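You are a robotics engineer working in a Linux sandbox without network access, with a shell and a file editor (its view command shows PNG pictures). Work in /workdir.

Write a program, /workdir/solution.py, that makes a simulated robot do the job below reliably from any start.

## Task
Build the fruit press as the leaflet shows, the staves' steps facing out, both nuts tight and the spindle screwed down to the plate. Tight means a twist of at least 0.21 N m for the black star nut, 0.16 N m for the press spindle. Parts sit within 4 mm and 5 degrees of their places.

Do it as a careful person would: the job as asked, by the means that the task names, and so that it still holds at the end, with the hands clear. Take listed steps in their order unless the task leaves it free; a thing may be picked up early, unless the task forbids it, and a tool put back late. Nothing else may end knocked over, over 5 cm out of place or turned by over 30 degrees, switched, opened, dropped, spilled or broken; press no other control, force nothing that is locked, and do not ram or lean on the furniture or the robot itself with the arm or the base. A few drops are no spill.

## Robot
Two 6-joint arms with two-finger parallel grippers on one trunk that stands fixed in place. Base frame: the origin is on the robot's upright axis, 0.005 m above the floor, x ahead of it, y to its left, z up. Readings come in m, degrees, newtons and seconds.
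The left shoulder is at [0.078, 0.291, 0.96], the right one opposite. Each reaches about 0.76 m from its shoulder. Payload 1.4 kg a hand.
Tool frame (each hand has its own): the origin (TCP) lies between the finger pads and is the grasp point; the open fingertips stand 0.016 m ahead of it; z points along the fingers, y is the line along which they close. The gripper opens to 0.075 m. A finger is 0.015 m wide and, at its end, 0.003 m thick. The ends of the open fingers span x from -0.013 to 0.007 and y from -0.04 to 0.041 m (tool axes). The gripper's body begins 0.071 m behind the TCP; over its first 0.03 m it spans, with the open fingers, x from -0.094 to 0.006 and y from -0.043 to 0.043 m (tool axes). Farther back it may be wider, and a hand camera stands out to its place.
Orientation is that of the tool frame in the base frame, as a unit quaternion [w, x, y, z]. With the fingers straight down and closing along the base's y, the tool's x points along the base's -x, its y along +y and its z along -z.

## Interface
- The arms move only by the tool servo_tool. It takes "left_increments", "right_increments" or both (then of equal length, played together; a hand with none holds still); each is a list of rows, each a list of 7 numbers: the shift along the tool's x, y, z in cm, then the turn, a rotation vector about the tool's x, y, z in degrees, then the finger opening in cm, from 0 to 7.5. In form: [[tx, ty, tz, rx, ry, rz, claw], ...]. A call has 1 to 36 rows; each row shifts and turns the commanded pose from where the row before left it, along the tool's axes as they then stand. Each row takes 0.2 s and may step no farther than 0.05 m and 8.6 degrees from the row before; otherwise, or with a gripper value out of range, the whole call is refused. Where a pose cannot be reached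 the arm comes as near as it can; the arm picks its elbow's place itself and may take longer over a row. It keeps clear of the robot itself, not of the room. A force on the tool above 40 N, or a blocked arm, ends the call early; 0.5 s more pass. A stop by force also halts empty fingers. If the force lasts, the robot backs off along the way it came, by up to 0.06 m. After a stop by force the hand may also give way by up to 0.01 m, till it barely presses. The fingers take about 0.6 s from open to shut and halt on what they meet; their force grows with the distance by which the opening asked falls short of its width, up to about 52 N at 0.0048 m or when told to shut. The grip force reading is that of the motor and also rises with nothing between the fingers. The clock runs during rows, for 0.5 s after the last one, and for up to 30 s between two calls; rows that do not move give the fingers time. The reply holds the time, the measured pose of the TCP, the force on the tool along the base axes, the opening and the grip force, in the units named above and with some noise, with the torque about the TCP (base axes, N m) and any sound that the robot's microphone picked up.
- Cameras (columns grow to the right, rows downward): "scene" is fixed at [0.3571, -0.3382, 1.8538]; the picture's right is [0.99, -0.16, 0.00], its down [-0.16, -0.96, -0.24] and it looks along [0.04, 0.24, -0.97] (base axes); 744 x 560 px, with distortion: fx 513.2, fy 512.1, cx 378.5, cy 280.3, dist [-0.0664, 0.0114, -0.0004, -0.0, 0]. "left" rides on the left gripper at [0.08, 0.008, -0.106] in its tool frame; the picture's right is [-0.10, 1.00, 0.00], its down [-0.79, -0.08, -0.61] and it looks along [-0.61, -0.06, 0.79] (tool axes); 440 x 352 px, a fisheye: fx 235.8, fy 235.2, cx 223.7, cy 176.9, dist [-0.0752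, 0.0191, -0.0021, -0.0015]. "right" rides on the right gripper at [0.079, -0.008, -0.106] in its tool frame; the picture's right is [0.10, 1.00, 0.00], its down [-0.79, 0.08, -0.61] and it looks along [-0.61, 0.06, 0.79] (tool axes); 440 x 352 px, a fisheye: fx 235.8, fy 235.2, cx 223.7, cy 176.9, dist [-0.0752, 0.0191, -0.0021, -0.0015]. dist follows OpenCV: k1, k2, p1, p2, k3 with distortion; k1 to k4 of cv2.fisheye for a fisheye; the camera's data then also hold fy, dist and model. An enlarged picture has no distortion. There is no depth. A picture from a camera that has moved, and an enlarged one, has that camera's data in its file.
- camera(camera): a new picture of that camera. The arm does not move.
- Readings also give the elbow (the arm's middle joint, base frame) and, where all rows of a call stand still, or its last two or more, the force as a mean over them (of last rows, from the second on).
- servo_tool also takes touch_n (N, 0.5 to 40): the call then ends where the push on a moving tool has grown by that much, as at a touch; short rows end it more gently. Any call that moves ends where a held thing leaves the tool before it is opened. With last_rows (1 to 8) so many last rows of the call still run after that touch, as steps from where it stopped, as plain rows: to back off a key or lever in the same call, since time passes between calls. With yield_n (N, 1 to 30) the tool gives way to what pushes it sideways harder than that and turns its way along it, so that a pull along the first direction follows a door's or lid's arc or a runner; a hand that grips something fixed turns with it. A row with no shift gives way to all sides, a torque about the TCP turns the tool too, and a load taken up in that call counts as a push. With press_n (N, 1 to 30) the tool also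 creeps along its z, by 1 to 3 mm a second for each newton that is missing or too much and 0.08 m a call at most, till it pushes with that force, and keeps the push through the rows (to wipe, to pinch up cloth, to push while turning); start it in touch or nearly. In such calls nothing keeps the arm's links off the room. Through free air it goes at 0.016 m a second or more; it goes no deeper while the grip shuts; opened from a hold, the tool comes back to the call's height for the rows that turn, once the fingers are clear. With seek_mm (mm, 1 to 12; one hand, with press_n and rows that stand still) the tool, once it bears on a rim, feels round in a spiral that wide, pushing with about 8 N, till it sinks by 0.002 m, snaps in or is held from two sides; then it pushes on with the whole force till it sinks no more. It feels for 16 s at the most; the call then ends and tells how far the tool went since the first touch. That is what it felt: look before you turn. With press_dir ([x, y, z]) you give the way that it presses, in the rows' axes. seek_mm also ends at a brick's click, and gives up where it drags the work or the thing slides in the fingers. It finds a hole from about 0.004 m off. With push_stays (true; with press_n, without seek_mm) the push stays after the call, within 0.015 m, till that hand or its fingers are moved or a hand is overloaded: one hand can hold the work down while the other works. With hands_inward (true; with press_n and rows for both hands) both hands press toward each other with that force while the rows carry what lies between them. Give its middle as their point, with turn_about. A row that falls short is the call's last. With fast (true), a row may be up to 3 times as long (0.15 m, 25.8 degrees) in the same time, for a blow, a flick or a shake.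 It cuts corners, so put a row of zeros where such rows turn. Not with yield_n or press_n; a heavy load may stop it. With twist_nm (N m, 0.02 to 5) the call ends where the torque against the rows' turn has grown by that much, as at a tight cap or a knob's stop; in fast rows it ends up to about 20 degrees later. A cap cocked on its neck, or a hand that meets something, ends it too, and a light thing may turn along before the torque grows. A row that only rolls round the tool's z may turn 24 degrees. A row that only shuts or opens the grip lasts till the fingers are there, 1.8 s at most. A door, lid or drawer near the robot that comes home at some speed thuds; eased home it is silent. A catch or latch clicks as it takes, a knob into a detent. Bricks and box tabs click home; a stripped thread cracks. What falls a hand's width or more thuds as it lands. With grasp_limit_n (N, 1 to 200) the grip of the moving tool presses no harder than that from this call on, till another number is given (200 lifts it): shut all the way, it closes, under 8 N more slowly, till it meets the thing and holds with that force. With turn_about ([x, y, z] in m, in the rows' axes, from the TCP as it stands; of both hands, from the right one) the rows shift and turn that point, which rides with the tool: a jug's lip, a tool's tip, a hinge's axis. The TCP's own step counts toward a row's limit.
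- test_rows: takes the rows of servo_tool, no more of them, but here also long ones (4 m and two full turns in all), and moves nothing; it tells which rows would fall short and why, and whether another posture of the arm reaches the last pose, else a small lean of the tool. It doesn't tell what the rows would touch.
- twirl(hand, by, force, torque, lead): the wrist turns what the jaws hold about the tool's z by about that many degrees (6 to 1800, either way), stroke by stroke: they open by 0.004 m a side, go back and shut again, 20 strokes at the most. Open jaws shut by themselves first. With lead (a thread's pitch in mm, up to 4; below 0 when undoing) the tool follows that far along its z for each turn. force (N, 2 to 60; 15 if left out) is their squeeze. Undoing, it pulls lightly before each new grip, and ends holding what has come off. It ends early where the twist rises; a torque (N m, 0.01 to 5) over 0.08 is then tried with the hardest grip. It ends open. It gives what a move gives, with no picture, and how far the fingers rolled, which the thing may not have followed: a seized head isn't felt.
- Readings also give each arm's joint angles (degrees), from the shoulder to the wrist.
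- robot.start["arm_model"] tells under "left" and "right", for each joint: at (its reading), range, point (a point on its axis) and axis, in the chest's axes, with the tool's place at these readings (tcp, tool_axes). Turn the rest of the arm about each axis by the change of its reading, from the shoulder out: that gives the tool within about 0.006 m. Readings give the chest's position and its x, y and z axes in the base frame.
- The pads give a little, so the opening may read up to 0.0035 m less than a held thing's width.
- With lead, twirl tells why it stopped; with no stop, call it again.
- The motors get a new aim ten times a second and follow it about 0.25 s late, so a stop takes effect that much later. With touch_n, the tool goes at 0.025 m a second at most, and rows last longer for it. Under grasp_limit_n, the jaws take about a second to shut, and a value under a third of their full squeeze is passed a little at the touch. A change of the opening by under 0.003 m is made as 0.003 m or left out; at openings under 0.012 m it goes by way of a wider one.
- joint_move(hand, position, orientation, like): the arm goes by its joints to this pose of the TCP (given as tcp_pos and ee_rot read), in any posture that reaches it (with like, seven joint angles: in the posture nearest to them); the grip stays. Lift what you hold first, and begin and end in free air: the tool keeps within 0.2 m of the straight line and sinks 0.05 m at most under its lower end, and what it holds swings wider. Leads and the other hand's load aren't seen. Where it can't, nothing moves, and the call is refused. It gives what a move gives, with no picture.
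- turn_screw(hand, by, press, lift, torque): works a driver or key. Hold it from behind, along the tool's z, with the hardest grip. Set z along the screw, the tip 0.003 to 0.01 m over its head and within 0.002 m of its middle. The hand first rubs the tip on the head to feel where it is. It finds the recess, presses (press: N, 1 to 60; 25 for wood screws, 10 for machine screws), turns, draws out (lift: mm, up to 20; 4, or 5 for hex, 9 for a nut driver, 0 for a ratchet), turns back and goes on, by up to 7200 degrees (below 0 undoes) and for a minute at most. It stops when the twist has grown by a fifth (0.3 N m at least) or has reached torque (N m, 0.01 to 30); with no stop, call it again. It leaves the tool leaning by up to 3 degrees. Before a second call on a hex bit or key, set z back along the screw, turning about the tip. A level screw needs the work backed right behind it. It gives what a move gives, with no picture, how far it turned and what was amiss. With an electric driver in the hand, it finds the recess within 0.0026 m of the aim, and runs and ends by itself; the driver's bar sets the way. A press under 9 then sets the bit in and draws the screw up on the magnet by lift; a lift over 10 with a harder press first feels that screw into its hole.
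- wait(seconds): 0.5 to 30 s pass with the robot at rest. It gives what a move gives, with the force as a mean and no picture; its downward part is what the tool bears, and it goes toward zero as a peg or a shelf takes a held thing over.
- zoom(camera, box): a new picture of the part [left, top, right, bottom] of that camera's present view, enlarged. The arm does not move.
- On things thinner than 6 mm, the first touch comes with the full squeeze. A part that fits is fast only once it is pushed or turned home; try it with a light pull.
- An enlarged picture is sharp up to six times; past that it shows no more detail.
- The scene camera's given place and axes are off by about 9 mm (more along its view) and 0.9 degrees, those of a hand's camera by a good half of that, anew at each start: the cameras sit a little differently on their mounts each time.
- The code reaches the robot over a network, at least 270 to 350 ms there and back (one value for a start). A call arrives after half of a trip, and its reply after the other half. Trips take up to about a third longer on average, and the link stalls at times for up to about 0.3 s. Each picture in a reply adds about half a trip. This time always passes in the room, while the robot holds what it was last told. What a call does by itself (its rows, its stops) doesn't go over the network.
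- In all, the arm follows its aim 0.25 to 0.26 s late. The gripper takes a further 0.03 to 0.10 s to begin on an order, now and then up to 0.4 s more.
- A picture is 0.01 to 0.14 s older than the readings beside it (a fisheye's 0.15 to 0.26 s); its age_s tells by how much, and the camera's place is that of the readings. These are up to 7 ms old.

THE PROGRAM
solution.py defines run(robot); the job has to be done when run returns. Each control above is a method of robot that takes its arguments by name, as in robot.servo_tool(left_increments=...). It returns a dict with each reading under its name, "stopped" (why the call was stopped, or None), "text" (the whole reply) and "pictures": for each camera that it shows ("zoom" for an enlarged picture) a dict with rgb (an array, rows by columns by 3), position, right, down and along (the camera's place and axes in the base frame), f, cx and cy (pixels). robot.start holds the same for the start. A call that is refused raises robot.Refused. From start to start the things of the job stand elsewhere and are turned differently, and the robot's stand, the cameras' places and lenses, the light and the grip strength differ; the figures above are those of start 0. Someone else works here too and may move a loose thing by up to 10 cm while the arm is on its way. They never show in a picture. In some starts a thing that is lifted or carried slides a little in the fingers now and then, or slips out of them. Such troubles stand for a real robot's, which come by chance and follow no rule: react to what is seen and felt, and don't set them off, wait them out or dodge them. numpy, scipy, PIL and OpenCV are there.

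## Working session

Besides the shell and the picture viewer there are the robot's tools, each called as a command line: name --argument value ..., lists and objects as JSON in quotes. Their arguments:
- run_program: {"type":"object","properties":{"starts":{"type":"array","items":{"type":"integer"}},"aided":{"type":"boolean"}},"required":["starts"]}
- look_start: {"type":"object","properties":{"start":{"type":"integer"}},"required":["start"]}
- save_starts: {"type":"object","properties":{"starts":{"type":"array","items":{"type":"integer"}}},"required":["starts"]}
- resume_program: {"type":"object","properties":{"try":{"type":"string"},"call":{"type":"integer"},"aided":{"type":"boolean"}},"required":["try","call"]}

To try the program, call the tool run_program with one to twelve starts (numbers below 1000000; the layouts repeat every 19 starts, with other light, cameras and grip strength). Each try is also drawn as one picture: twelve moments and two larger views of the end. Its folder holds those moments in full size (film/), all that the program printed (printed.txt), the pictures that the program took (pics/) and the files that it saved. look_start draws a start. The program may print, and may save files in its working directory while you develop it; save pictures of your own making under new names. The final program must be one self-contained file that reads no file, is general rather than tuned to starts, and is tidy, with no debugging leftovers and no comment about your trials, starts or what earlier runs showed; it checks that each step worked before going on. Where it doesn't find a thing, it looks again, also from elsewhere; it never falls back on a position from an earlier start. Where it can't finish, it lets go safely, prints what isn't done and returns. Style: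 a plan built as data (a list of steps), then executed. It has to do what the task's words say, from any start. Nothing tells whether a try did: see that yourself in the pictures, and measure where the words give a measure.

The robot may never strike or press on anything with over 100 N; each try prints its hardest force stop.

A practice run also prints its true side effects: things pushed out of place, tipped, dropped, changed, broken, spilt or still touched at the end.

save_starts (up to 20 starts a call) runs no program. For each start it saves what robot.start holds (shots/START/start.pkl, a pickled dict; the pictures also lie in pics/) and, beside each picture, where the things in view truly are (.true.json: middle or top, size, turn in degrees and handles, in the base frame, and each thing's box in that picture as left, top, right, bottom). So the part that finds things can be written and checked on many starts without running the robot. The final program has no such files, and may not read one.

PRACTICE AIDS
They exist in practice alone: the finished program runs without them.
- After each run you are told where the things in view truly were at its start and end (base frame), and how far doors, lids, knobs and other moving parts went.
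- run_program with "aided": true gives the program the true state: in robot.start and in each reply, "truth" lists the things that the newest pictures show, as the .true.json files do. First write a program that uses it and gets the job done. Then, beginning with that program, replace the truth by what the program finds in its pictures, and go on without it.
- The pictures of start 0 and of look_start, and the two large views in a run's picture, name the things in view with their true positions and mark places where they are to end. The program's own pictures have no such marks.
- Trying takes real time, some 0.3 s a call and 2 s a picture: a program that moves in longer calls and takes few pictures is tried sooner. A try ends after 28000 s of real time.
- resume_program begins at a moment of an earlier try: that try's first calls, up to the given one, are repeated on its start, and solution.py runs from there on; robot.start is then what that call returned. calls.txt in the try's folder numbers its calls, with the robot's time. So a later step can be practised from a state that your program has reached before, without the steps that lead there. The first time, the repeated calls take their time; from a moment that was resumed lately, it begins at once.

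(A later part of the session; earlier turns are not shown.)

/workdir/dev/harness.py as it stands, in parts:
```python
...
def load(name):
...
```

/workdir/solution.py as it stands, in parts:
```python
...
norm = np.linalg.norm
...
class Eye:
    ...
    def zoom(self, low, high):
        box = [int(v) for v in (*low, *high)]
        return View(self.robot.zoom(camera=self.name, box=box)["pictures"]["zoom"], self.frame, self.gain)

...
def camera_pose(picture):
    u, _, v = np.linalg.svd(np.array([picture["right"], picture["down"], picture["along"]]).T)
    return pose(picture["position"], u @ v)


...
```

run_program --starts '[1059,1060,1061,1062,1063,1064,1065,1066,1067,1068,1069,1070]'

```text
start 1059: the program ran to its end; ended at 3145 s after 1863 calls; force stops 0; side effects: none; picture: runs/049_start1059/film.png
truly, at the start (base frame, m): fruit press base middle [0.618, -0.067, 0.847], turned -89.0 degrees; white juice cup middle [0.451, -0.161, 0.761], turned 172.0 degrees; oak stave middle [0.546, 0.226, 0.791], turned -84.0 degrees; oak stave middle [0.404, 0.364, 0.791], turned -154.0 degrees; oak stave middle [0.431, -0.012, 0.791], turned -171.0 degrees; oak stave middle [0.387, 0.284, 0.791], turned -3.0 degrees; oak stave middle [0.541, 0.394, 0.791], turned 71.0 degrees; oak stave middle [0.49, 0.236, 0.799], turned -89.0 degrees; oak stave middle [0.548, 0.343, 0.791], turned 135.0 degrees; oak stave middle [0.461, 0.03, 0.791], turned -155.0 degrees; wide black hoop middle [0.675, 0.185, 0.752], turned -87.0 degrees; narrow steel hoop middle [0.673, -0.311, 0.752], turned 108.0 degrees; oak pressing plate middle [0.508, -0.28, 0.792], turned -95.0 degrees; red crossbar middle [0.395, -0.451, 0.755], turned 77.0 degrees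; black star nut middle [0.385, 0.072, 0.752], turned 152.0 degrees; black star nut middle [0.411, -0.076, 0.752], turned -110.0 degrees
truly, at the end (base frame, m): fruit press base middle [0.618, -0.067, 0.847], turned -89.0 degrees; white juice cup middle [0.532, -0.067, 0.777], turned 84.0 degrees; oak stave middle [0.691, -0.107, 0.853], turned -134.0 degrees; oak stave middle [0.649, -0.125, 0.853], turned -179.0 degrees; oak stave middle [0.608, -0.109, 0.853], turned 136.0 degrees; oak stave middle [0.689, -0.025, 0.853], turned -42.0 degrees; oak stave middle [0.589, -0.067, 0.853], turned 91.0 degrees; oak stave middle [0.648, -0.008, 0.853], turned 2.0 degrees; oak stave middle [0.606, -0.026, 0.853], turned 46.0 degrees; oak stave middle [0.707, -0.066, 0.853], turned -88.0 degrees; wide black hoop middle [0.648, -0.066, 0.83], turned 1.0 degrees; narrow steel hoop middle [0.648, -0.066, 0.887], turned -179.0 degrees; oak pressing plate middle [0.648, -0.068, 0.87], turned -96.0 degrees; red crossbar middle [0.649, -0.067, 0.935], turned 91.0 degrees; black star nut middle [0.649, -0.169, 0.948], turned 118.0 degrees; black star nut middle [0.646, 0.035, 0.948], turned -110.0 degrees
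Setback with the black hoop round the staves' feet: stopped in row 7 (left hand): the held thing left the tool; the commanded pose is now the measured one
The press is built.

start 1060: the program ran to its end; ended at 3499 s after 1964 calls; force stops 0; side effects: none; picture: runs/049_start1060/film.png
truly, at the start (base frame, m): fruit press base middle [0.524, -0.108, 0.842], turned -124.0 degrees; white juice cup middle [0.328, -0.057, 0.755], turned 150.0 degrees; oak stave middle [0.546, 0.27, 0.786], turned -94.0 degrees; oak stave middle [0.48, 0.161, 0.786], turned -37.0 degrees; oak stave middle [0.729, 0.298, 0.786], turned 51.0 degrees; oak stave middle [0.388, 0.012, 0.786], turned 167.0 degrees; oak stave middle [0.654, 0.364, 0.786], turned 113.0 degrees; oak stave middle [0.603, 0.068, 0.786], turned 92.0 degrees; oak stave middle [0.48, 0.102, 0.786], turned -13.0 degrees; oak stave middle [0.491, 0.21, 0.786], turned -137.0 degrees; wide black hoop middle [0.751, 0.058, 0.746], turned -127.0 degrees; narrow steel hoop middle [0.406, -0.334, 0.746], turned -30.0 degrees; oak pressing plate middle [0.31, -0.193, 0.786], turned -130.0 degrees; red crossbar middle [0.161, -0.219, 0.749], turned -138.0 degrees; black star nut middle [0.442, 0.057, 0.746], turned -58.0 degrees; black star nut middle [0.417, 0.137, 0.746], turned 121.0 degrees
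truly, at the end (base frame, m): fruit press base middle [0.524, -0.108, 0.842], turned -124.0 degrees; white juice cup middle [0.452, -0.061, 0.771], turned 50.0 degrees; oak stave middle [0.561, -0.182, 0.848], turned -169.0 degrees; oak stave middle [0.582, -0.076, 0.848], turned -34.0 degrees; oak stave middle [0.516, -0.173, 0.848], turned 146.0 degrees; oak stave middle [0.492, -0.136, 0.848], turned 103.0 degrees; oak stave middle [0.538, -0.067, 0.848], turned 11.0 degrees; oak stave middle [0.501, -0.092, 0.848], turned 57.0 degrees; oak stave middle [0.607, -0.112, 0.848], turned -78.0 degrees; oak stave middle [0.598, -0.156, 0.848], turned -122.0 degrees; wide black hoop middle [0.549, -0.124, 0.824], turned 146.0 degrees; narrow steel hoop middle [0.549, -0.125, 0.881], turned -34.0 degrees; oak pressing plate middle [0.549, -0.125, 0.864], turned -33.0 degrees; red crossbar middle [0.55, -0.124, 0.929], turned -124.0 degrees; black star nut middle [0.605, -0.039, 0.942], turned -78.0 degrees; black star nut middle [0.492, -0.209, 0.942], turned 64.0 degrees
Setback with the crossbar on the posts: the crossbar has slid in the fingers
Setback with the crossbar on the posts: the crossbar is not where it was expected
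Setback with the spindle in its thread: stopped in row 6 (right hand): the held thing left the tool; the commanded pose is now the measured one
The press is built.

start 1061: the program ran to its end; ended at 3341 s after 1877 calls; force stops 0; side effects: none; picture: runs/049_start1061/film.png
truly, at the start (base frame, m): fruit press base middle [0.613, -0.137, 0.838], turned -100.0 degrees; white juice cup middle [0.384, -0.176, 0.751], turned -137.0 degrees; oak stave middle [0.638, 0.094, 0.782], turned -118.0 degrees; oak stave middle [0.517, 0.346, 0.782], turned 86.0 degrees; oak stave middle [0.458, -0.043, 0.782], turned -109.0 degrees; oak stave middle [0.42, 0.197, 0.782], turned -79.0 degrees; oak stave middle [0.596, 0.234, 0.782], turned 130.0 degrees; oak stave middle [0.422, 0.275, 0.782], turned -171.0 degrees; oak stave middle [0.618, 0.289, 0.782], turned -130.0 degrees; oak stave middle [0.387, 0.075, 0.782], turned -118.0 degrees; wide black hoop middle [0.727, 0.231, 0.742], turned -97.0 degrees; narrow steel hoop middle [0.642, -0.429, 0.742], turned 121.0 degrees; oak pressing plate middle [0.474, -0.322, 0.782], turned -96.0 degrees; red crossbar middle [0.371, -0.353, 0.745], turned 82.0 degrees; black star nut middle [0.461, 0.021, 0.742], turned 104.0 degrees; black star nut middle [0.375, -0.003, 0.742], turned 93.0 degrees
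truly, at the end (base frame, m): fruit press base middle [0.613, -0.137, 0.838], turned -100.0 degrees; white juice cup middle [0.53, -0.121, 0.767], turned 149.0 degrees; oak stave middle [0.632, -0.2, 0.844], turned 170.0 degrees; oak stave middle [0.653, -0.086, 0.844], turned -10.0 degrees; oak stave middle [0.7, -0.153, 0.844], turned -100.0 degrees; oak stave middle [0.691, -0.11, 0.844], turned -56.0 degrees; oak stave middle [0.609, -0.095, 0.844], turned 35.0 degrees; oak stave middle [0.595, -0.176, 0.844], turned 125.0 degrees; oak stave middle [0.585, -0.132, 0.844], turned 80.0 degrees; oak stave middle [0.676, -0.191, 0.844], turned -144.0 degrees; wide black hoop middle [0.642, -0.144, 0.82], turned -10.0 degrees; narrow steel hoop middle [0.642, -0.143, 0.877], turned 169.0 degrees; oak pressing plate middle [0.643, -0.143, 0.86], turned -94.0 degrees; red crossbar middle [0.643, -0.142, 0.925], turned 80.0 degrees; black star nut middle [0.624, -0.243, 0.938], turned 59.0 degrees; black star nut middle [0.661, -0.042, 0.938], turned 115.0 degrees
The press is built.

start 1062: the program ran to its end; ended at 4623 s after 2417 calls; force stops 0; side effects: none; picture: runs/049_start1062/film.png
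truly, at the start (base frame, m): fruit press base middle [0.665, -0.133, 0.851], turned -101.0 degrees; white juice cup middle [0.452, -0.225, 0.765], turned 95.0 degrees; oak stave middle [0.499, 0.294, 0.795], turned -129.0 degrees; oak stave middle [0.446, 0.177, 0.795], turned -36.0 degrees; oak stave middle [0.454, 0.061, 0.795], turned 98.0 degrees; oak stave middle [0.491, -0.017, 0.795], turned -57.0 degrees; oak stave middle [0.595, 0.081, 0.795], turned -120.0 degrees; oak stave middle [0.647, 0.26, 0.795], turned -22.0 degrees; oak stave middle [0.837, 0.04, 0.795], turned 119.0 degrees; oak stave middle [0.542, 0.346, 0.795], turned 166.0 degrees; wide black hoop middle [0.7, 0.118, 0.756], turned -93.0 degrees; narrow steel hoop middle [0.696, -0.477, 0.756], turned -65.0 degrees; oak pressing plate middle [0.513, -0.337, 0.796], turned -90.0 degrees; red crossbar middle [0.423, -0.52, 0.759], turned -94.0 degrees; black star nut middle [0.485, -0.082, 0.756], turned -61.0 degrees; black star nut middle [0.431, -0.136, 0.756], turned -176.0 degrees
truly, at the end (base frame, m): fruit press base middle [0.633, -0.141, 0.851], turned -96.0 degrees; white juice cup middle [0.549, -0.133, 0.781], turned 124.0 degrees; oak stave middle [0.657, -0.202, 0.857], turned 175.0 degrees; oak stave middle [0.722, -0.15, 0.857], turned -96.0 degrees; oak stave middle [0.669, -0.086, 0.857], turned -7.0 degrees; oak stave middle [0.708, -0.107, 0.857], turned -51.0 degrees; oak stave middle [0.618, -0.181, 0.857], turned 130.0 degrees; oak stave middle [0.7, -0.19, 0.857], turned -140.0 degrees; oak stave middle [0.605, -0.138, 0.857], turned 84.0 degrees; oak stave middle [0.626, -0.099, 0.857], turned 40.0 degrees; wide black hoop middle [0.663, -0.143, 0.834],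 turned 174.0 degrees; narrow steel hoop middle [0.664, -0.143, 0.891], turned -6.0 degrees; oak pressing plate middle [0.663, -0.144, 0.874], turned -28.0 degrees; red crossbar middle [0.663, -0.145, 0.939], turned -96.0 degrees; black star nut middle [0.653, -0.246, 0.952], turned -68.0 degrees; black star nut middle [0.673, -0.043, 0.952], turned 145.0 degrees
Setback with stave 8 in its pocket, step outward: the stave is not where it was expected
Setback with the steel hoop on the staves' steps: stopped in row 6 (right hand): the held thing left the tool; the commanded pose is now the measured one
Setback with the steel hoop on the staves' steps: the steel hoop is not where it was expected
Setback with the first nut tight: the nut is not where it should be
The press is built.

start 1063: the program ran to its end; ended at 3339 s after 1952 calls; force stops 0; side effects: none; picture: runs/049_start1063/film.png
truly, at the start (base frame, m): fruit press base middle [0.592, -0.103, 0.848], turned -94.0 degrees; white juice cup middle [0.401, -0.173, 0.762], turned -116.0 degrees; oak stave middle [0.398, 0.057, 0.792], turned -25.0 degrees; oak stave middle [0.408, 0.195, 0.792], turned 139.0 degrees; oak stave middle [0.444, -0.018, 0.792], turned 89.0 degrees; oak stave middle [0.54, 0.345, 0.792], turned 175.0 degrees; oak stave middle [0.602, 0.316, 0.792], turned 157.0 degrees; oak stave middle [0.751, -0.012, 0.792], turned -57.0 degrees; oak stave middle [0.558, 0.412, 0.792], turned 52.0 degrees; oak stave middle [0.435, 0.255, 0.792], turned 4.0 degrees; wide black hoop middle [0.668, 0.178, 0.753], turned 76.0 degrees; narrow steel hoop middle [0.664, -0.385, 0.753], turned -107.0 degrees; oak pressing plate middle [0.494, -0.294, 0.793], turned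 -95.0 degrees; red crossbar middle [0.382, -0.364, 0.756], turned -93.0 degrees; black star nut middle [0.397, -0.005, 0.753], turned 125.0 degrees; black star nut middle [0.437, -0.074, 0.753], turned 173.0 degrees
truly, at the end (base frame, m): fruit press base middle [0.556, -0.102, 0.848], turned -95.0 degrees; white juice cup middle [0.472, -0.094, 0.778], turned 168.0 degrees; oak stave middle [0.59, -0.047, 0.854], turned -5.0 degrees; oak stave middle [0.528, -0.1, 0.854], turned 85.0 degrees; oak stave middle [0.582, -0.163, 0.854], turned 175.0 degrees; oak stave middle [0.624, -0.149, 0.854], turned -140.0 degrees; oak stave middle [0.542, -0.143, 0.854], turned 130.0 degrees; oak stave middle [0.631, -0.067, 0.854], turned -49.0 degrees; oak stave middle [0.644, -0.11, 0.854], turned -95.0 degrees; oak stave middle [0.548, -0.06, 0.854], turned 40.0 degrees; wide black hoop middle [0.585, -0.103, 0.831], turned -4.0 degrees; narrow steel hoop middle [0.586, -0.105, 0.888], turned -5.0 degrees; oak pressing plate middle [0.586, -0.105, 0.871], turned -101.0 degrees; red crossbar middle [0.587, -0.104, 0.936], turned -95.0 degrees; black star nut middle [0.578, -0.206, 0.949], turned 46.0 degrees; black star nut middle [0.594, -0.003, 0.949], turned 170.0 degrees
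The press is built.

start 1064: the program ran to its end; ended at 3872 s after 2327 calls; force stops 0; side effects: none; picture: runs/049_start1064/film.png
truly, at the start (base frame, m): fruit press base middle [0.66, -0.028, 0.84], turned -84.0 degrees; white juice cup middle [0.505, -0.277, 0.754], turned 168.0 degrees; oak stave middle [0.502, 0.373, 0.784], turned 146.0 degrees; oak stave middle [0.489, 0.098, 0.784], turned 12.0 degrees; oak stave middle [0.43, 0.084, 0.784], turned -130.0 degrees; oak stave middle [0.421, 0.214, 0.784], turned 155.0 degrees; oak stave middle [0.634, 0.364, 0.784], turned -41.0 degrees; oak stave middle [0.592, 0.209, 0.784], turned 101.0 degrees; oak stave middle [0.503, 0.047, 0.784], turned -81.0 degrees; oak stave middle [0.416, 0.263, 0.784], turned 161.0 degrees; wide black hoop middle [0.694, 0.229, 0.745], turned -90.0 degrees; narrow steel hoop middle [0.764, -0.299, 0.745], turned -81.0 degrees; oak pressing plate middle [0.608, -0.275, 0.785], turned 98.0 degrees; red crossbar middle [0.692, -0.472, 0.748], turned 177.0 degrees; black star nut middle [0.48, -0.149, 0.745], turned -113.0 degrees; black star nut middle [0.473, -0.078, 0.745], turned 11.0 degrees
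truly, at the end (base frame, m): fruit press base middle [0.581, -0.063, 0.84], turned -81.0 degrees; white juice cup middle [0.497, -0.078, 0.77], turned 174.0 degrees; oak stave middle [0.552, -0.068, 0.846], turned 99.0 degrees; oak stave middle [0.601, 0.0, 0.846], turned 9.0 degrees; oak stave middle [0.576, -0.106, 0.846], turned 144.0 degrees; oak stave middle [0.62, -0.116, 0.846], turned -171.0 degrees; oak stave middle [0.658, -0.092, 0.846], turned -125.0 degrees; oak stave middle [0.645, -0.01, 0.846], turned -36.0 degrees; oak stave middle [0.563, -0.023, 0.846], turned 55.0 degrees; oak stave middle [0.668, -0.048, 0.846], turned -80.0 degrees; wide black hoop middle [0.61, -0.059, 0.823], turned 10.0 degrees; narrow steel hoop middle [0.61, -0.058, 0.88], turned -171.0 degrees; oak pressing plate middle [0.61, -0.059, 0.863], turned 110.0 degrees; red crossbar middle [0.61, -0.059, 0.928], turned -81.0 degrees; black star nut middle [0.627, -0.159, 0.941], turned -167.0 degrees; black star nut middle [0.594, 0.043, 0.941], turned 8.0 degrees
Setback with the steel hoop on the staves' steps: the steel hoop is not where it was expected
Setback with the plate in the basket: the plate does not sit well
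Setback with the crossbar on the posts: the crossbar is not where it was expected
The press is built.

start 1065: the program ran to its end; ended at 3134 s after 1763 calls; force stops 0; side effects: none; picture: runs/049_start1065/film.png
truly, at the start (base frame, m): fruit press base middle [0.547, -0.051, 0.836], turned -85.0 degrees; white juice cup middle [0.368, -0.086, 0.749], turned -85.0 degrees; oak stave middle [0.688, 0.298, 0.78], turned -6.0 degrees; oak stave middle [0.345, 0.388, 0.78], turned -171.0 degrees; oak stave middle [0.531, 0.34, 0.78], turned 165.0 degrees; oak stave middle [0.342, 0.354, 0.78], turned -172.0 degrees; oak stave middle [0.286, 0.285, 0.78], turned 18.0 degrees; oak stave middle [0.403, 0.364, 0.78], turned -62.0 degrees; oak stave middle [0.308, 0.18, 0.78], turned 85.0 degrees; oak stave middle [0.469, 0.132, 0.78], turned -31.0 degrees; wide black hoop middle [0.598, 0.181, 0.74], turned 3.0 degrees; narrow steel hoop middle [0.628, -0.299, 0.74], turned -85.0 degrees; oak pressing plate middle [0.416, -0.284, 0.78], turned -97.0 degrees; red crossbar middle [0.321, -0.271, 0.743], turned -86.0 degrees; black star nut middle [0.382, 0.054, 0.74], turned 78.0 degrees; black star nut middle [0.381, -0.004, 0.74], turned -92.0 degrees
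truly, at the end (base frame, m): fruit press base middle [0.548, -0.051, 0.836], turned -85.0 degrees; white juice cup middle [0.463, -0.058, 0.765], turned -172.0 degrees; oak stave middle [0.636, -0.043, 0.842], turned -84.0 degrees; oak stave middle [0.541, -0.093, 0.842], turned 140.0 degrees; oak stave middle [0.52, -0.054, 0.842], turned 95.0 degrees; oak stave middle [0.583, -0.107, 0.842], turned -175.0 degrees; oak stave middle [0.533, -0.011, 0.842], turned 50.0 degrees; oak stave middle [0.623, -0.086, 0.842], turned -130.0 degrees; oak stave middle [0.572, 0.01, 0.842], turned 5.0 degrees; oak stave middle [0.615, -0.004, 0.842], turned -39.0 degrees; wide black hoop middle [0.577, -0.049, 0.818], turned 5.0 degrees; narrow steel hoop middle [0.578, -0.049, 0.875], turned -175.0 degrees; oak pressing plate middle [0.576, -0.049, 0.858], turned -85.0 degrees; red crossbar middle [0.577, -0.048, 0.923], turned -85.0 degrees; black star nut middle [0.587, -0.15, 0.936], turned 7.0 degrees; black star nut middle [0.568, 0.053, 0.936], turned -84.0 degrees
The press is built.

start 1066: the program ran to its end; ended at 3166 s after 1838 calls; force stops 0; side effects: none; picture: runs/049_start1066/film.png
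truly, at the start (base frame, m): fruit press base middle [0.55, -0.05, 0.837], turned -89.0 degrees; white juice cup middle [0.368, -0.147, 0.751], turned -88.0 degrees; oak stave middle [0.692, 0.303, 0.781], turned -55.0 degrees; oak stave middle [0.421, 0.394, 0.781], turned 66.0 degrees; oak stave middle [0.3, 0.137, 0.781], turned 97.0 degrees; oak stave middle [0.295, 0.227, 0.781], turned 7.0 degrees; oak stave middle [0.459, 0.222, 0.781], turned 85.0 degrees; oak stave middle [0.286, 0.338, 0.781], turned 143.0 degrees; oak stave middle [0.361, 0.072, 0.781], turned -157.0 degrees; oak stave middle [0.518, 0.117, 0.781], turned -17.0 degrees; wide black hoop middle [0.553, 0.242, 0.742], turned -84.0 degrees; narrow steel hoop middle [0.653, -0.303, 0.742], turned -83.0 degrees; oak pressing plate middle [0.496, -0.276, 0.782], turned -111.0 degrees; red crossbar middle [0.36, -0.318, 0.745], turned -87.0 degrees; black star nut middle [0.323, 0.019, 0.742], turned 136.0 degrees; black star nut middle [0.356, -0.035, 0.742], turned 20.0 degrees
truly, at the end (base frame, m): fruit press base middle [0.55, -0.05, 0.837], turned -89.0 degrees; white juice cup middle [0.466, -0.051, 0.767], turned -175.0 degrees; oak stave middle [0.623, -0.09, 0.843], turned -134.0 degrees; oak stave middle [0.639, -0.049, 0.843], turned -89.0 degrees; oak stave middle [0.522, -0.051, 0.843], turned 92.0 degrees; oak stave middle [0.621, -0.008, 0.843], turned -44.0 degrees; oak stave middle [0.538, -0.009, 0.843], turned 46.0 degrees; oak stave middle [0.582, -0.108, 0.843], turned -179.0 degrees; oak stave middle [0.539, -0.092, 0.843], turned 137.0 degrees; oak stave middle [0.58, 0.008, 0.843], turned 1.0 degrees; wide black hoop middle [0.58, -0.05, 0.82], turned 1.0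 degrees; narrow steel hoop middle [0.58, -0.049, 0.877], turned 1.0 degrees; oak pressing plate middle [0.582, -0.05, 0.86], turned -104.0 degrees; red crossbar middle [0.581, -0.051, 0.925], turned -89.0 degrees; black star nut middle [0.582, -0.152, 0.938], turned 73.0 degrees; black star nut middle [0.578, 0.052, 0.938], turned 45.0 degrees
The press is built.

start 1067: the program ran to its end; ended at 3123 s after 1829 calls; force stops 0; side effects: none; picture: runs/049_start1067/film.png
truly, at the start (base frame, m): fruit press base middle [0.586, -0.2, 0.847], turned -98.0 degrees; white juice cup middle [0.343, -0.27, 0.76], turned 26.0 degrees; oak stave middle [0.363, -0.005, 0.791], turned -43.0 degrees; oak stave middle [0.56, 0.225, 0.791], turned 168.0 degrees; oak stave middle [0.361, 0.112, 0.791], turned -120.0 degrees; oak stave middle [0.401, 0.233, 0.791], turned -90.0 degrees; oak stave middle [0.519, 0.127, 0.791], turned 128.0 degrees; oak stave middle [0.345, 0.056, 0.791], turned -161.0 degrees; oak stave middle [0.497, 0.221, 0.791], turned 82.0 degrees; oak stave middle [0.509, 0.025, 0.791], turned 103.0 degrees; wide black hoop middle [0.625, 0.067, 0.751], turned -88.0 degrees; narrow steel hoop middle [0.61, -0.55, 0.751], turned -173.0 degrees; oak pressing plate middle [0.447, -0.413, 0.791], turned -85.0 degrees; red crossbar middle [0.347, -0.506, 0.754], turned -92.0 degrees; black star nut middle [0.396, -0.062, 0.751], turned -52.0 degrees; black star nut middle [0.364, -0.142, 0.751], turned 116.0 degrees
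truly, at the end (base frame, m): fruit press base middle [0.587, -0.2, 0.847], turned -99.0 degrees; white juice cup middle [0.503, -0.186, 0.776], turned 57.0 degrees; oak stave middle [0.581, -0.157, 0.853], turned 37.0 degrees; oak stave middle [0.651, -0.252, 0.853], turned -143.0 degrees; oak stave middle [0.607, -0.262, 0.853], turned 171.0 degrees; oak stave middle [0.569, -0.239, 0.853], turned 126.0 degrees; oak stave middle [0.663, -0.17, 0.853], turned -53.0 degrees; oak stave middle [0.558, -0.195, 0.853], turned 81.0 degrees; oak stave middle [0.674, -0.213, 0.853], turned -97.0 degrees; oak stave middle [0.625, -0.147, 0.853], turned -8.0 degrees; wide black hoop middle [0.616, -0.205, 0.829], turned 171.0 degrees; narrow steel hoop middle [0.615, -0.206, 0.886], turned 171.0 degrees; oak pressing plate middle [0.616, -0.206, 0.869], turned -107.0 degrees; red crossbar middle [0.616, -0.204, 0.934], turned -99.0 degrees; black star nut middle [0.601, -0.305, 0.947], turned -115.0 degrees; black star nut middle [0.631, -0.104, 0.947], turned 19.0 degrees
The press is built.

start 1068: the program ran to its end; ended at 3037 s after 1797 calls; force stops 0; side effects: none; picture: runs/049_start1068/film.png
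truly, at the start (base frame, m): fruit press base middle [0.564, -0.092, 0.84], turned -95.0 degrees; white juice cup middle [0.367, -0.203, 0.753], turned 69.0 degrees; oak stave middle [0.452, 0.278, 0.792], turned 85.0 degrees; oak stave middle [0.554, 0.28, 0.784], turned 77.0 degrees; oak stave middle [0.385, 0.168, 0.784], turned -147.0 degrees; oak stave middle [0.376, 0.289, 0.784], turned 121.0 degrees; oak stave middle [0.387, 0.223, 0.784], turned 28.0 degrees; oak stave middle [0.587, 0.354, 0.784], turned -89.0 degrees; oak stave middle [0.422, 0.366, 0.784], turned -166.0 degrees; oak stave middle [0.357, 0.009, 0.784], turned -35.0 degrees; wide black hoop middle [0.628, 0.147, 0.744], turned -1.0 degrees; narrow steel hoop middle [0.722, -0.429, 0.744], turned 76.0 degrees; oak pressing plate middle [0.439, -0.323, 0.784], turned -93.0 degrees; red crossbar middle [0.337, -0.376, 0.747], turned 89.0 degrees; black star nut middle [0.407, 0.057, 0.744], turned 51.0 degrees; black star nut middle [0.38, -0.094, 0.744], turned 51.0 degrees
truly, at the end (base frame, m): fruit press base middle [0.564, -0.092, 0.84], turned -95.0 degrees; white juice cup middle [0.48, -0.082, 0.769], turned 79.0 degrees; oak stave middle [0.557, -0.049, 0.846], turned 39.0 degrees; oak stave middle [0.652, -0.1, 0.846], turned -95.0 degrees; oak stave middle [0.549, -0.132, 0.846], turned 130.0 degrees; oak stave middle [0.536, -0.089, 0.846], turned 85.0 degrees; oak stave middle [0.6, -0.036, 0.846], turned -5.0 degrees; oak stave middle [0.631, -0.14, 0.846], turned -141.0 degrees; oak stave middle [0.588, -0.152, 0.846], turned 175.0 degrees; oak stave middle [0.64, -0.057, 0.846], turned -50.0 degrees; wide black hoop middle [0.594, -0.095, 0.822], turned -6.0 degrees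; narrow steel hoop middle [0.594, -0.096, 0.879], turned 175.0 degrees; oak pressing plate middle [0.593, -0.095, 0.862], turned -98.0 degrees; red crossbar middle [0.594, -0.094, 0.927], turned 85.0 degrees; black star nut middle [0.584, -0.196, 0.94], turned 16.0 degrees; black star nut middle [0.603, 0.007, 0.94], turned 21.0 degrees
Setback with the crossbar on the posts: stopped in row 6 (right hand): the held thing left the tool; the commanded pose is now the measured one
The press is built.

start 1069: the program ran to its end; ended at 3298 s after 1817 calls; force stops 0; side effects: none; picture: runs/049_start1069/film.png
truly, at the start (base frame, m): fruit press base middle [0.625, -0.012, 0.841], turned -91.0 degrees; white juice cup middle [0.393, -0.064, 0.754], turned -114.0 degrees; oak stave middle [0.404, 0.216, 0.785], turned -31.0 degrees; oak stave middle [0.373, 0.094, 0.785], turned 131.0 degrees; oak stave middle [0.437, 0.094, 0.785], turned 14.0 degrees; oak stave middle [0.385, 0.159, 0.785], turned -26.0 degrees; oak stave middle [0.581, 0.25, 0.785], turned 10.0 degrees; oak stave middle [0.499, 0.488, 0.785], turned -119.0 degrees; oak stave middle [0.409, 0.324, 0.785], turned 82.0 degrees; oak stave middle [0.373, 0.016, 0.785], turned 170.0 degrees; wide black hoop middle [0.714, 0.237, 0.745], turned -77.0 degrees; narrow steel hoop middle [0.646, -0.256, 0.745], turned -6.0 degrees; oak pressing plate middle [0.483, -0.245, 0.785], turned -90.0 degrees; red crossbar middle [0.367, -0.265, 0.748], turned -96.0 degrees; black star nut middle [0.387, 0.268, 0.745], turned -154.0 degrees; black star nut middle [0.45, 0.034, 0.745], turned -110.0 degrees
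truly, at the end (base frame, m): fruit press base middle [0.599, -0.031, 0.841], turned -88.0 degrees; white juice cup middle [0.514, -0.033, 0.77], turned 175.0 degrees; oak stave middle [0.687, -0.028, 0.847], turned -87.0 degrees; oak stave middle [0.586, 0.009, 0.847], turned 47.0 degrees; oak stave middle [0.627, 0.028, 0.847], turned 2.0 degrees; oak stave middle [0.668, 0.013, 0.847], turned -43.0 degrees; oak stave middle [0.57, -0.032, 0.847], turned 93.0 degrees; oak stave middle [0.672, -0.069, 0.847], turned -132.0 degrees; oak stave middle [0.632, -0.088, 0.847], turned -178.0 degrees; oak stave middle [0.59, -0.073, 0.847], turned 138.0 degrees; wide black hoop middle [0.628, -0.03, 0.823], turned 2.0 degrees; narrow steel hoop middle [0.629, -0.031, 0.88], turned 2.0 degrees; oak pressing plate middle [0.629, -0.03, 0.863], turned -67.0 degrees; red crossbar middle [0.629, -0.029, 0.928], turned -88.0 degrees; black star nut middle [0.633, -0.132, 0.941], turned 162.0 degrees; black star nut middle [0.625, 0.072, 0.941], turned -155.0 degrees
The press is built.

start 1070: the program ran to its end; ended at 3870 s after 1832 calls; force stops 0; side effects: none; picture: runs/049_start1070/film.png
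truly, at the start (base frame, m): fruit press base middle [0.483, -0.41, 0.843], turned -130.0 degrees; white juice cup middle [0.303, -0.36, 0.756], turned -135.0 degrees; oak stave middle [0.441, -0.139, 0.787], turned -90.0 degrees; oak stave middle [0.388, -0.255, 0.787], turned -126.0 degrees; oak stave middle [0.668, 0.025, 0.787], turned 38.0 degrees; oak stave middle [0.338, -0.265, 0.787], turned 49.0 degrees; oak stave middle [0.724, -0.366, 0.787], turned 66.0 degrees; oak stave middle [0.599, -0.519, 0.787], turned 140.0 degrees; oak stave middle [0.439, -0.206, 0.787], turned 101.0 degrees; oak stave middle [0.702, -0.009, 0.787], turned -19.0 degrees; wide black hoop middle [0.766, -0.176, 0.747], turned -117.0 degrees; narrow steel hoop middle [0.298, -0.758, 0.747], turned 15.0 degrees; oak pressing plate middle [0.285, -0.516, 0.787], turned 144.0 degrees; red crossbar middle [0.171, -0.48, 0.75], turned -126.0 degrees; black star nut middle [0.671, -0.31, 0.747], turned -155.0 degrees; black star nut middle [0.491, -0.081, 0.747], turned 162.0 degrees
truly, at the end (base frame, m): fruit press base middle [0.483, -0.41, 0.843], turned -130.0 degrees; white juice cup middle [0.418, -0.354, 0.772], turned 104.0 degrees; oak stave middle [0.448, -0.434, 0.849], turned 95.0 degrees; oak stave middle [0.468, -0.474, 0.849], turned 140.0 degrees; oak stave middle [0.502, -0.371, 0.849], turned 5.0 degrees; oak stave middle [0.544, -0.385, 0.849], turned -39.0 degrees; oak stave middle [0.552, -0.467, 0.849], turned -130.0 degrees; oak stave middle [0.511, -0.488, 0.849], turned -176.0 degrees; oak stave middle [0.462, -0.392, 0.849], turned 50.0 degrees; oak stave middle [0.566, -0.424, 0.849], turned -85.0 degrees; wide black hoop middle [0.508, -0.43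, 0.825], turned 140.0 degrees; narrow steel hoop middle [0.507, -0.429, 0.882], turned -40.0 degrees; oak pressing plate middle [0.507, -0.43, 0.865], turned 92.0 degrees; red crossbar middle [0.193, -0.488, 0.754], turned -127.0 degrees; black star nut middle [0.671, -0.31, 0.747], turned -155.0 degrees; black star nut middle [0.491, -0.081, 0.747], turned 162.0 degrees
Setback with the steel hoop on the staves' steps: stopped in row 7 (right hand): the held thing left the tool; the commanded pose is now the measured one
Setback with the crossbar on the posts: stopped in row 8 (right hand): the held thing left the tool; the commanded pose is now the measured one
Setback with the crossbar on the posts: stopped in row 6 (right hand): the held thing left the tool; the commanded pose is now the measured one
Setback with the crossbar on the posts: no crossbar is to be seen
Setback with the crossbar on the posts: no crossbar is to be seen
Setback with the crossbar on the posts: no crossbar is to be seen
Not done: the crossbar on the posts; the first nut on its thread; the first nut tight; the second nut on its thread; the second nut tight; the spindle in its thread; the spindle tight on the plate
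```

```bash
cd /workdir && cmp solution.py versions/v6.py && ls runs/049_start1070 runs/049_start1070/film && tail -3 runs/049_start1062/calls.txt | cut -c1-200 && ls runs/049_start1062/pics | tail -4 && grep -l -i "spindle" runs/049_start1062/* 2>/dev/null
```

```text
runs/049_start1070:
calls.txt
film
film.png
pics
printed.txt
solution.py

runs/049_start1070/film:
00_0s.png
01_57s.png
02_184s.png
03_310s.png
04_614s.png
05_943s.png
06_1286s.png
07_1581s.png
08_2202s.png
09_2721s.png
10_3606s.png
11_3870s.png
2415 4621.7 s zoom
2416 4622.3 s zoom
2417 4622.8 s zoom
991_zoom.json
991_zoom.png
992_zoom.json
992_zoom.png
runs/049_start1062/solution.py
```

View /workdir/runs/049_start1070/film.png

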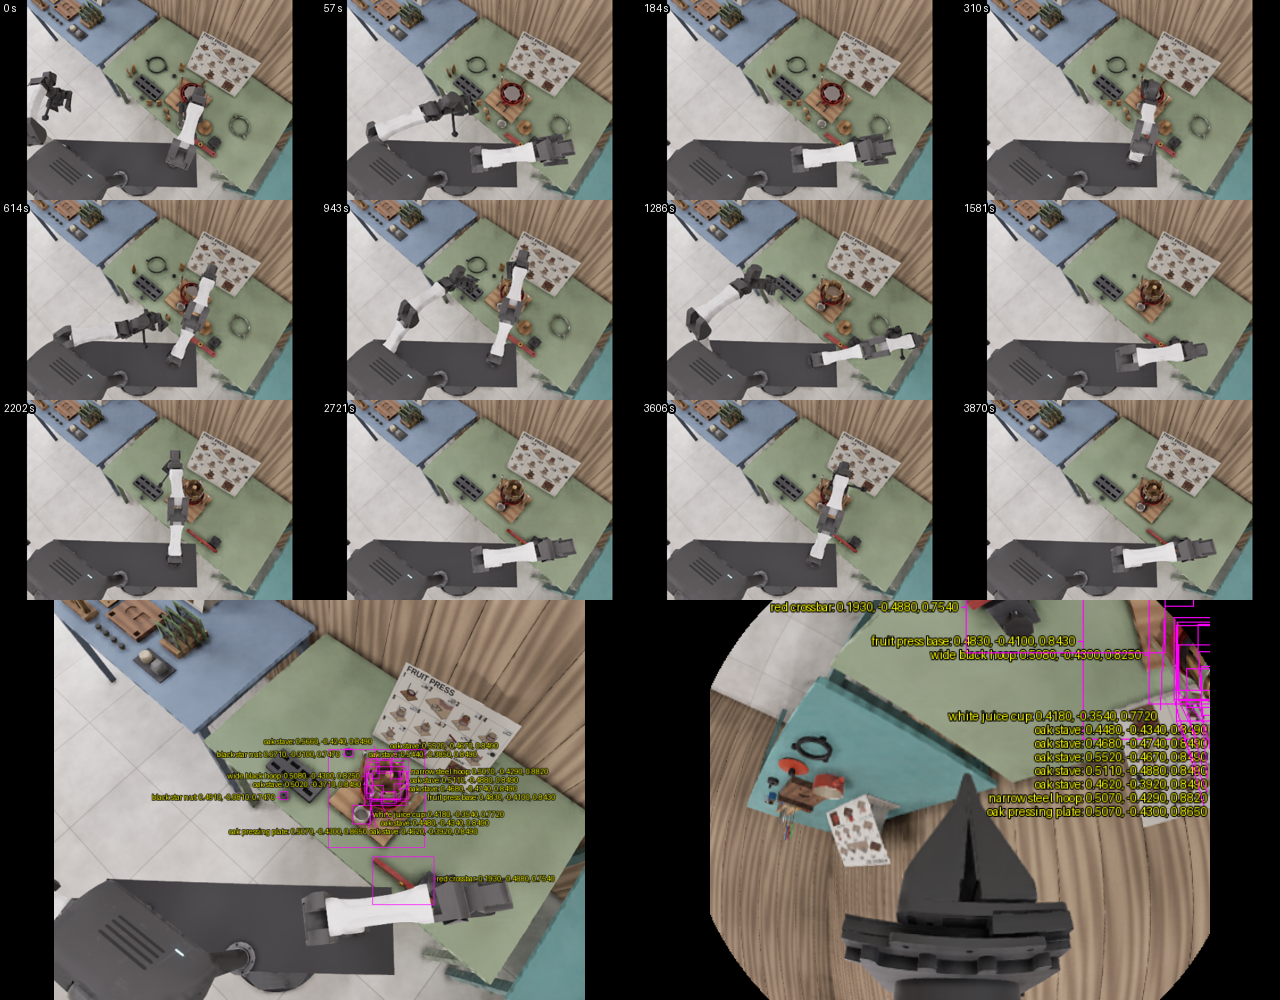

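View /workdir/runs/049_start1062/film.png

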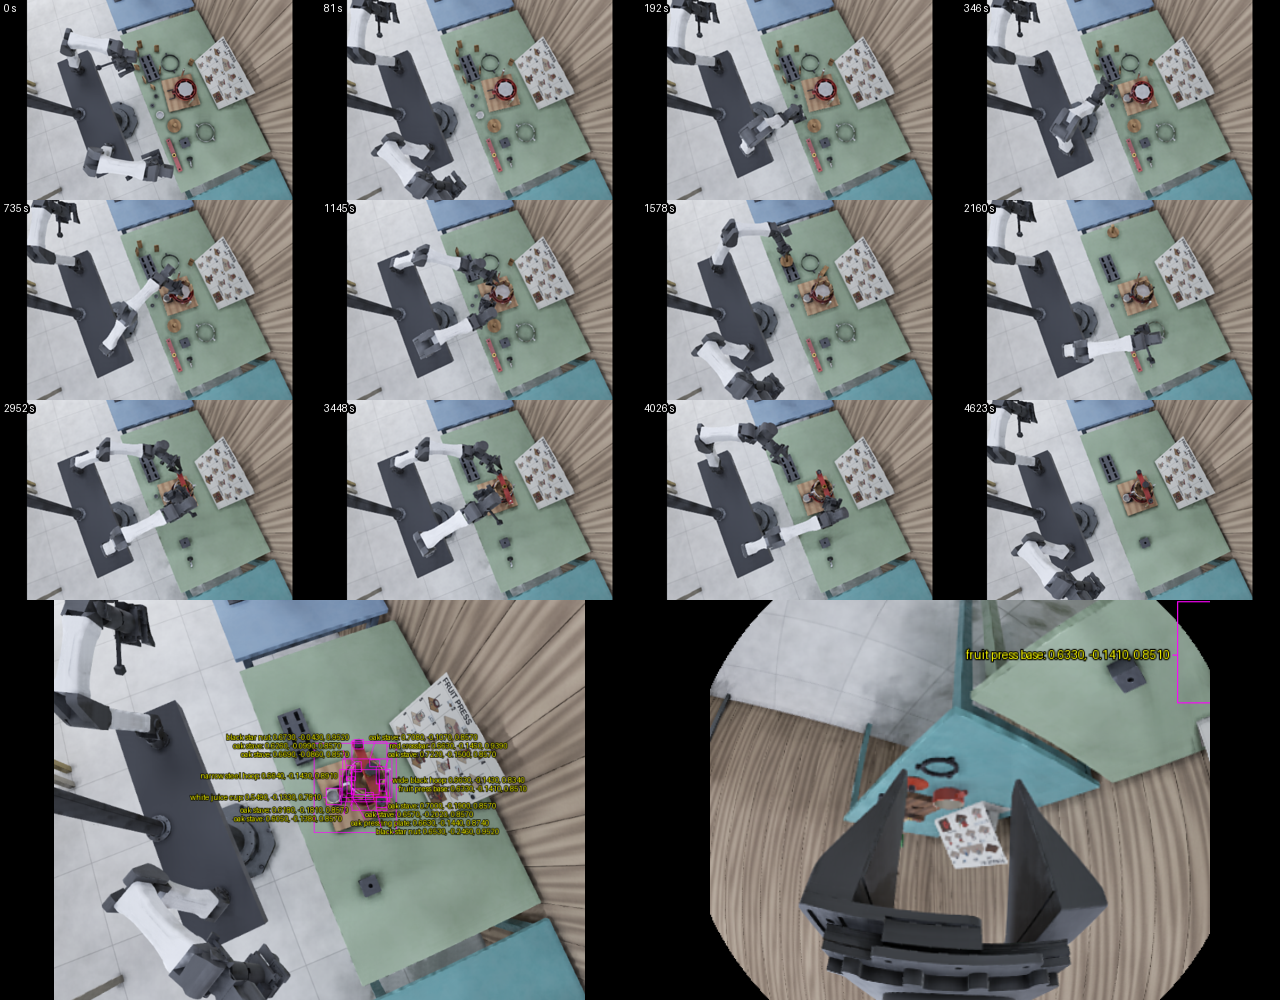

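```bash
cd /workdir && cat > /tmp/sp.py <<'E'
import json,glob,cv2,numpy as np
C={1059:(.648,-.067,.935),1060:(.549,-.124,.929),1061:(.643,-.142,.925),1062:(.663,-.145,.939),1063:(.587,-.104,.936),1064:(.61,-.059,.928),1065:(.577,-.048,.923),1066:(.581,-.051,.925),1067:(.616,-.204,.934),1068:(.594,-.094,.927),1069:(.629,-.029,.928)}
ims=[]
for s,c in C.items():
    fs=sorted(glob.glob(f'runs/049_start{s}/pics/*zoom.json'),key=lambda f:int(f.split('/')[-1].split('_')[0]))
    for f in fs[::-1]:
        p=json.load(open(f))
        if np.linalg.norm(np.array(p['position'])-c)<.42: break
    im=cv2.imread(f[:-4]+'png'); k=320/max(im.shape[:2]); im=cv2.resize(im,None,fx=k,fy=k)
    o=np.full((320,320,3),255,np.uint8); o[:im.shape[0],:im.shape[1]]=im[:320,:320]
    cv2.putText(o,f"{s} pic {f.split('/')[-1].split('_')[0]}/{fs[-1].split('/')[-1].split('_')[0]}",(4,18),0,.6,(0,255,255),2); ims.append(o)
ims.append(ims[0]*0)
cv2.imwrite('v/spindles_049.png',np.vstack([np.hstack(ims[k:k+4]) for k in (0,4,8)]))
E
python /tmp/sp.py; sed -n 1,25p solution.py; grep -n "#" solution.py | grep -v -- "-----" | cut -d'#' -f2- | head -40
```

```text
"""Builds the fruit press.

Models of the things are fitted to the edges in the cameras' pictures; the same fits calibrate the cameras and the arms.
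The job is the list PLAN at the end of this file: `run` checks the scene, does the first step that isn't done, and repeats.
"""
import contextlib
import itertools
import operator
from collections import Counter, namedtuple

import cv2
import numpy as np
from scipy import ndimage
from scipy.sparse.csgraph import dijkstra
from scipy.spatial.distance import cdist
from scipy.spatial.transform import Rotation

MM = 1e-3
DEG = np.pi / 180
X, Y, Z = np.eye(3)
HANDS = ("left", "right")
inv = np.linalg.inv
norm = np.linalg.norm
first = operator.itemgetter(0)

 Sections of a finger in the tool's frame: z, x from, x to, inner face, outer face.
 the cost from which a grasp serves to move a part about, but not to fit it
 the cost from which a grasp turns into another one as the fingers shut
 Ranges of the three log colours for each material, as seen next to the table's green.
 a straighter elbow no longer does as it is told
 an error that grows as the arm stretches
 of the resting poses that it may be put down in
 the least agreement of a thing that is there: on the table, and in the shade of the press
 these give way
 a finger has landed on something
 glare can spoil the view from one side
 not for the first time: find it afresh
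 this deep, its foot can only be in the pocket
 also if the thread kept it from coming up again
```

View /workdir/v/spindles_049.png

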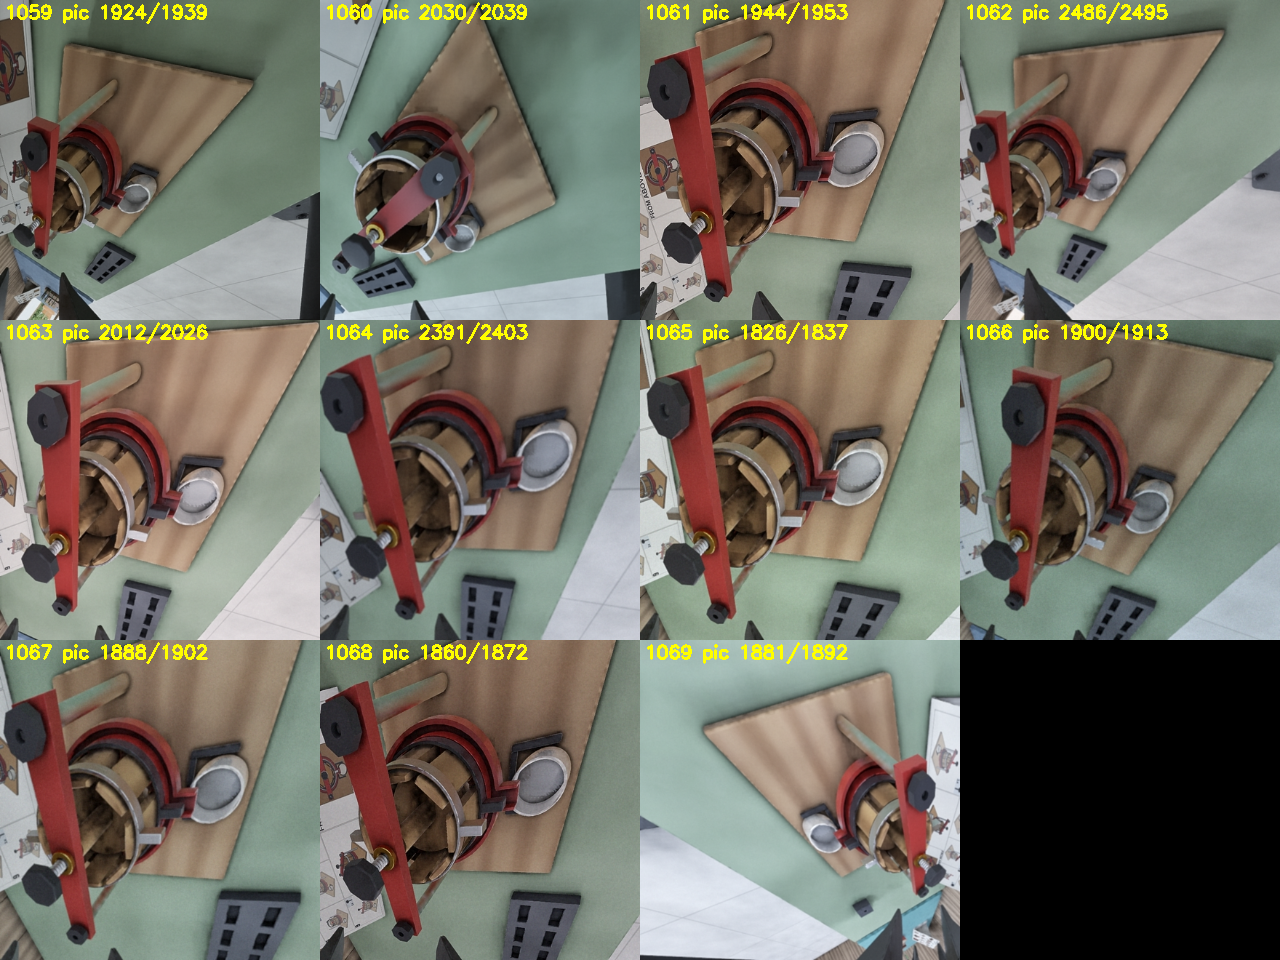

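```bash
cd /workdir && cmp solution.py versions/v6.py && echo "same as the tested version" && python3 -c "import ast;ast.parse(open('solution.py').read());print('parses')" && wc -l solution.py && echo "--- imports" && grep -nE "^\s*(import|from) " solution.py; echo "--- file access or practice aids"; grep -nE "\bopen\(|imwrite|imread|pickle|np\.load|np\.save|\.save\(|truth" solution.py || echo none
```

```text
same as the tested version
parses
2831 solution.py
--- imports
6:import contextlib
7:import itertools
8:import operator
9:from collections import Counter, namedtuple
11:import cv2
12:import numpy as np
13:from scipy import ndimage
14:from scipy.sparse.csgraph import dijkstra
15:from scipy.spatial.distance import cdist
16:from scipy.spatial.transform import Rotation
--- file access or practice aids
742:    rng, before = np.random.default_rng(0), belief.save()
750:            best = quality, belief.save()
1853:        best = 0, self.belief.save()
1858:            before = self.belief.reset(frame, (15, 15, height_doubt), (0, 0, 5)).save()
1859:            best = max(best, (self.look([self.eye], [self.base], 0.025, 2), self.belief.save()), key=first)
1928:        before = self.belief.save()
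2217:    before, best = world.belief.save(), (0, None)
2220:        best = max(best, (world.look(eyes, bodies, reach, tries, regions), world.belief.save()), key=first)
```

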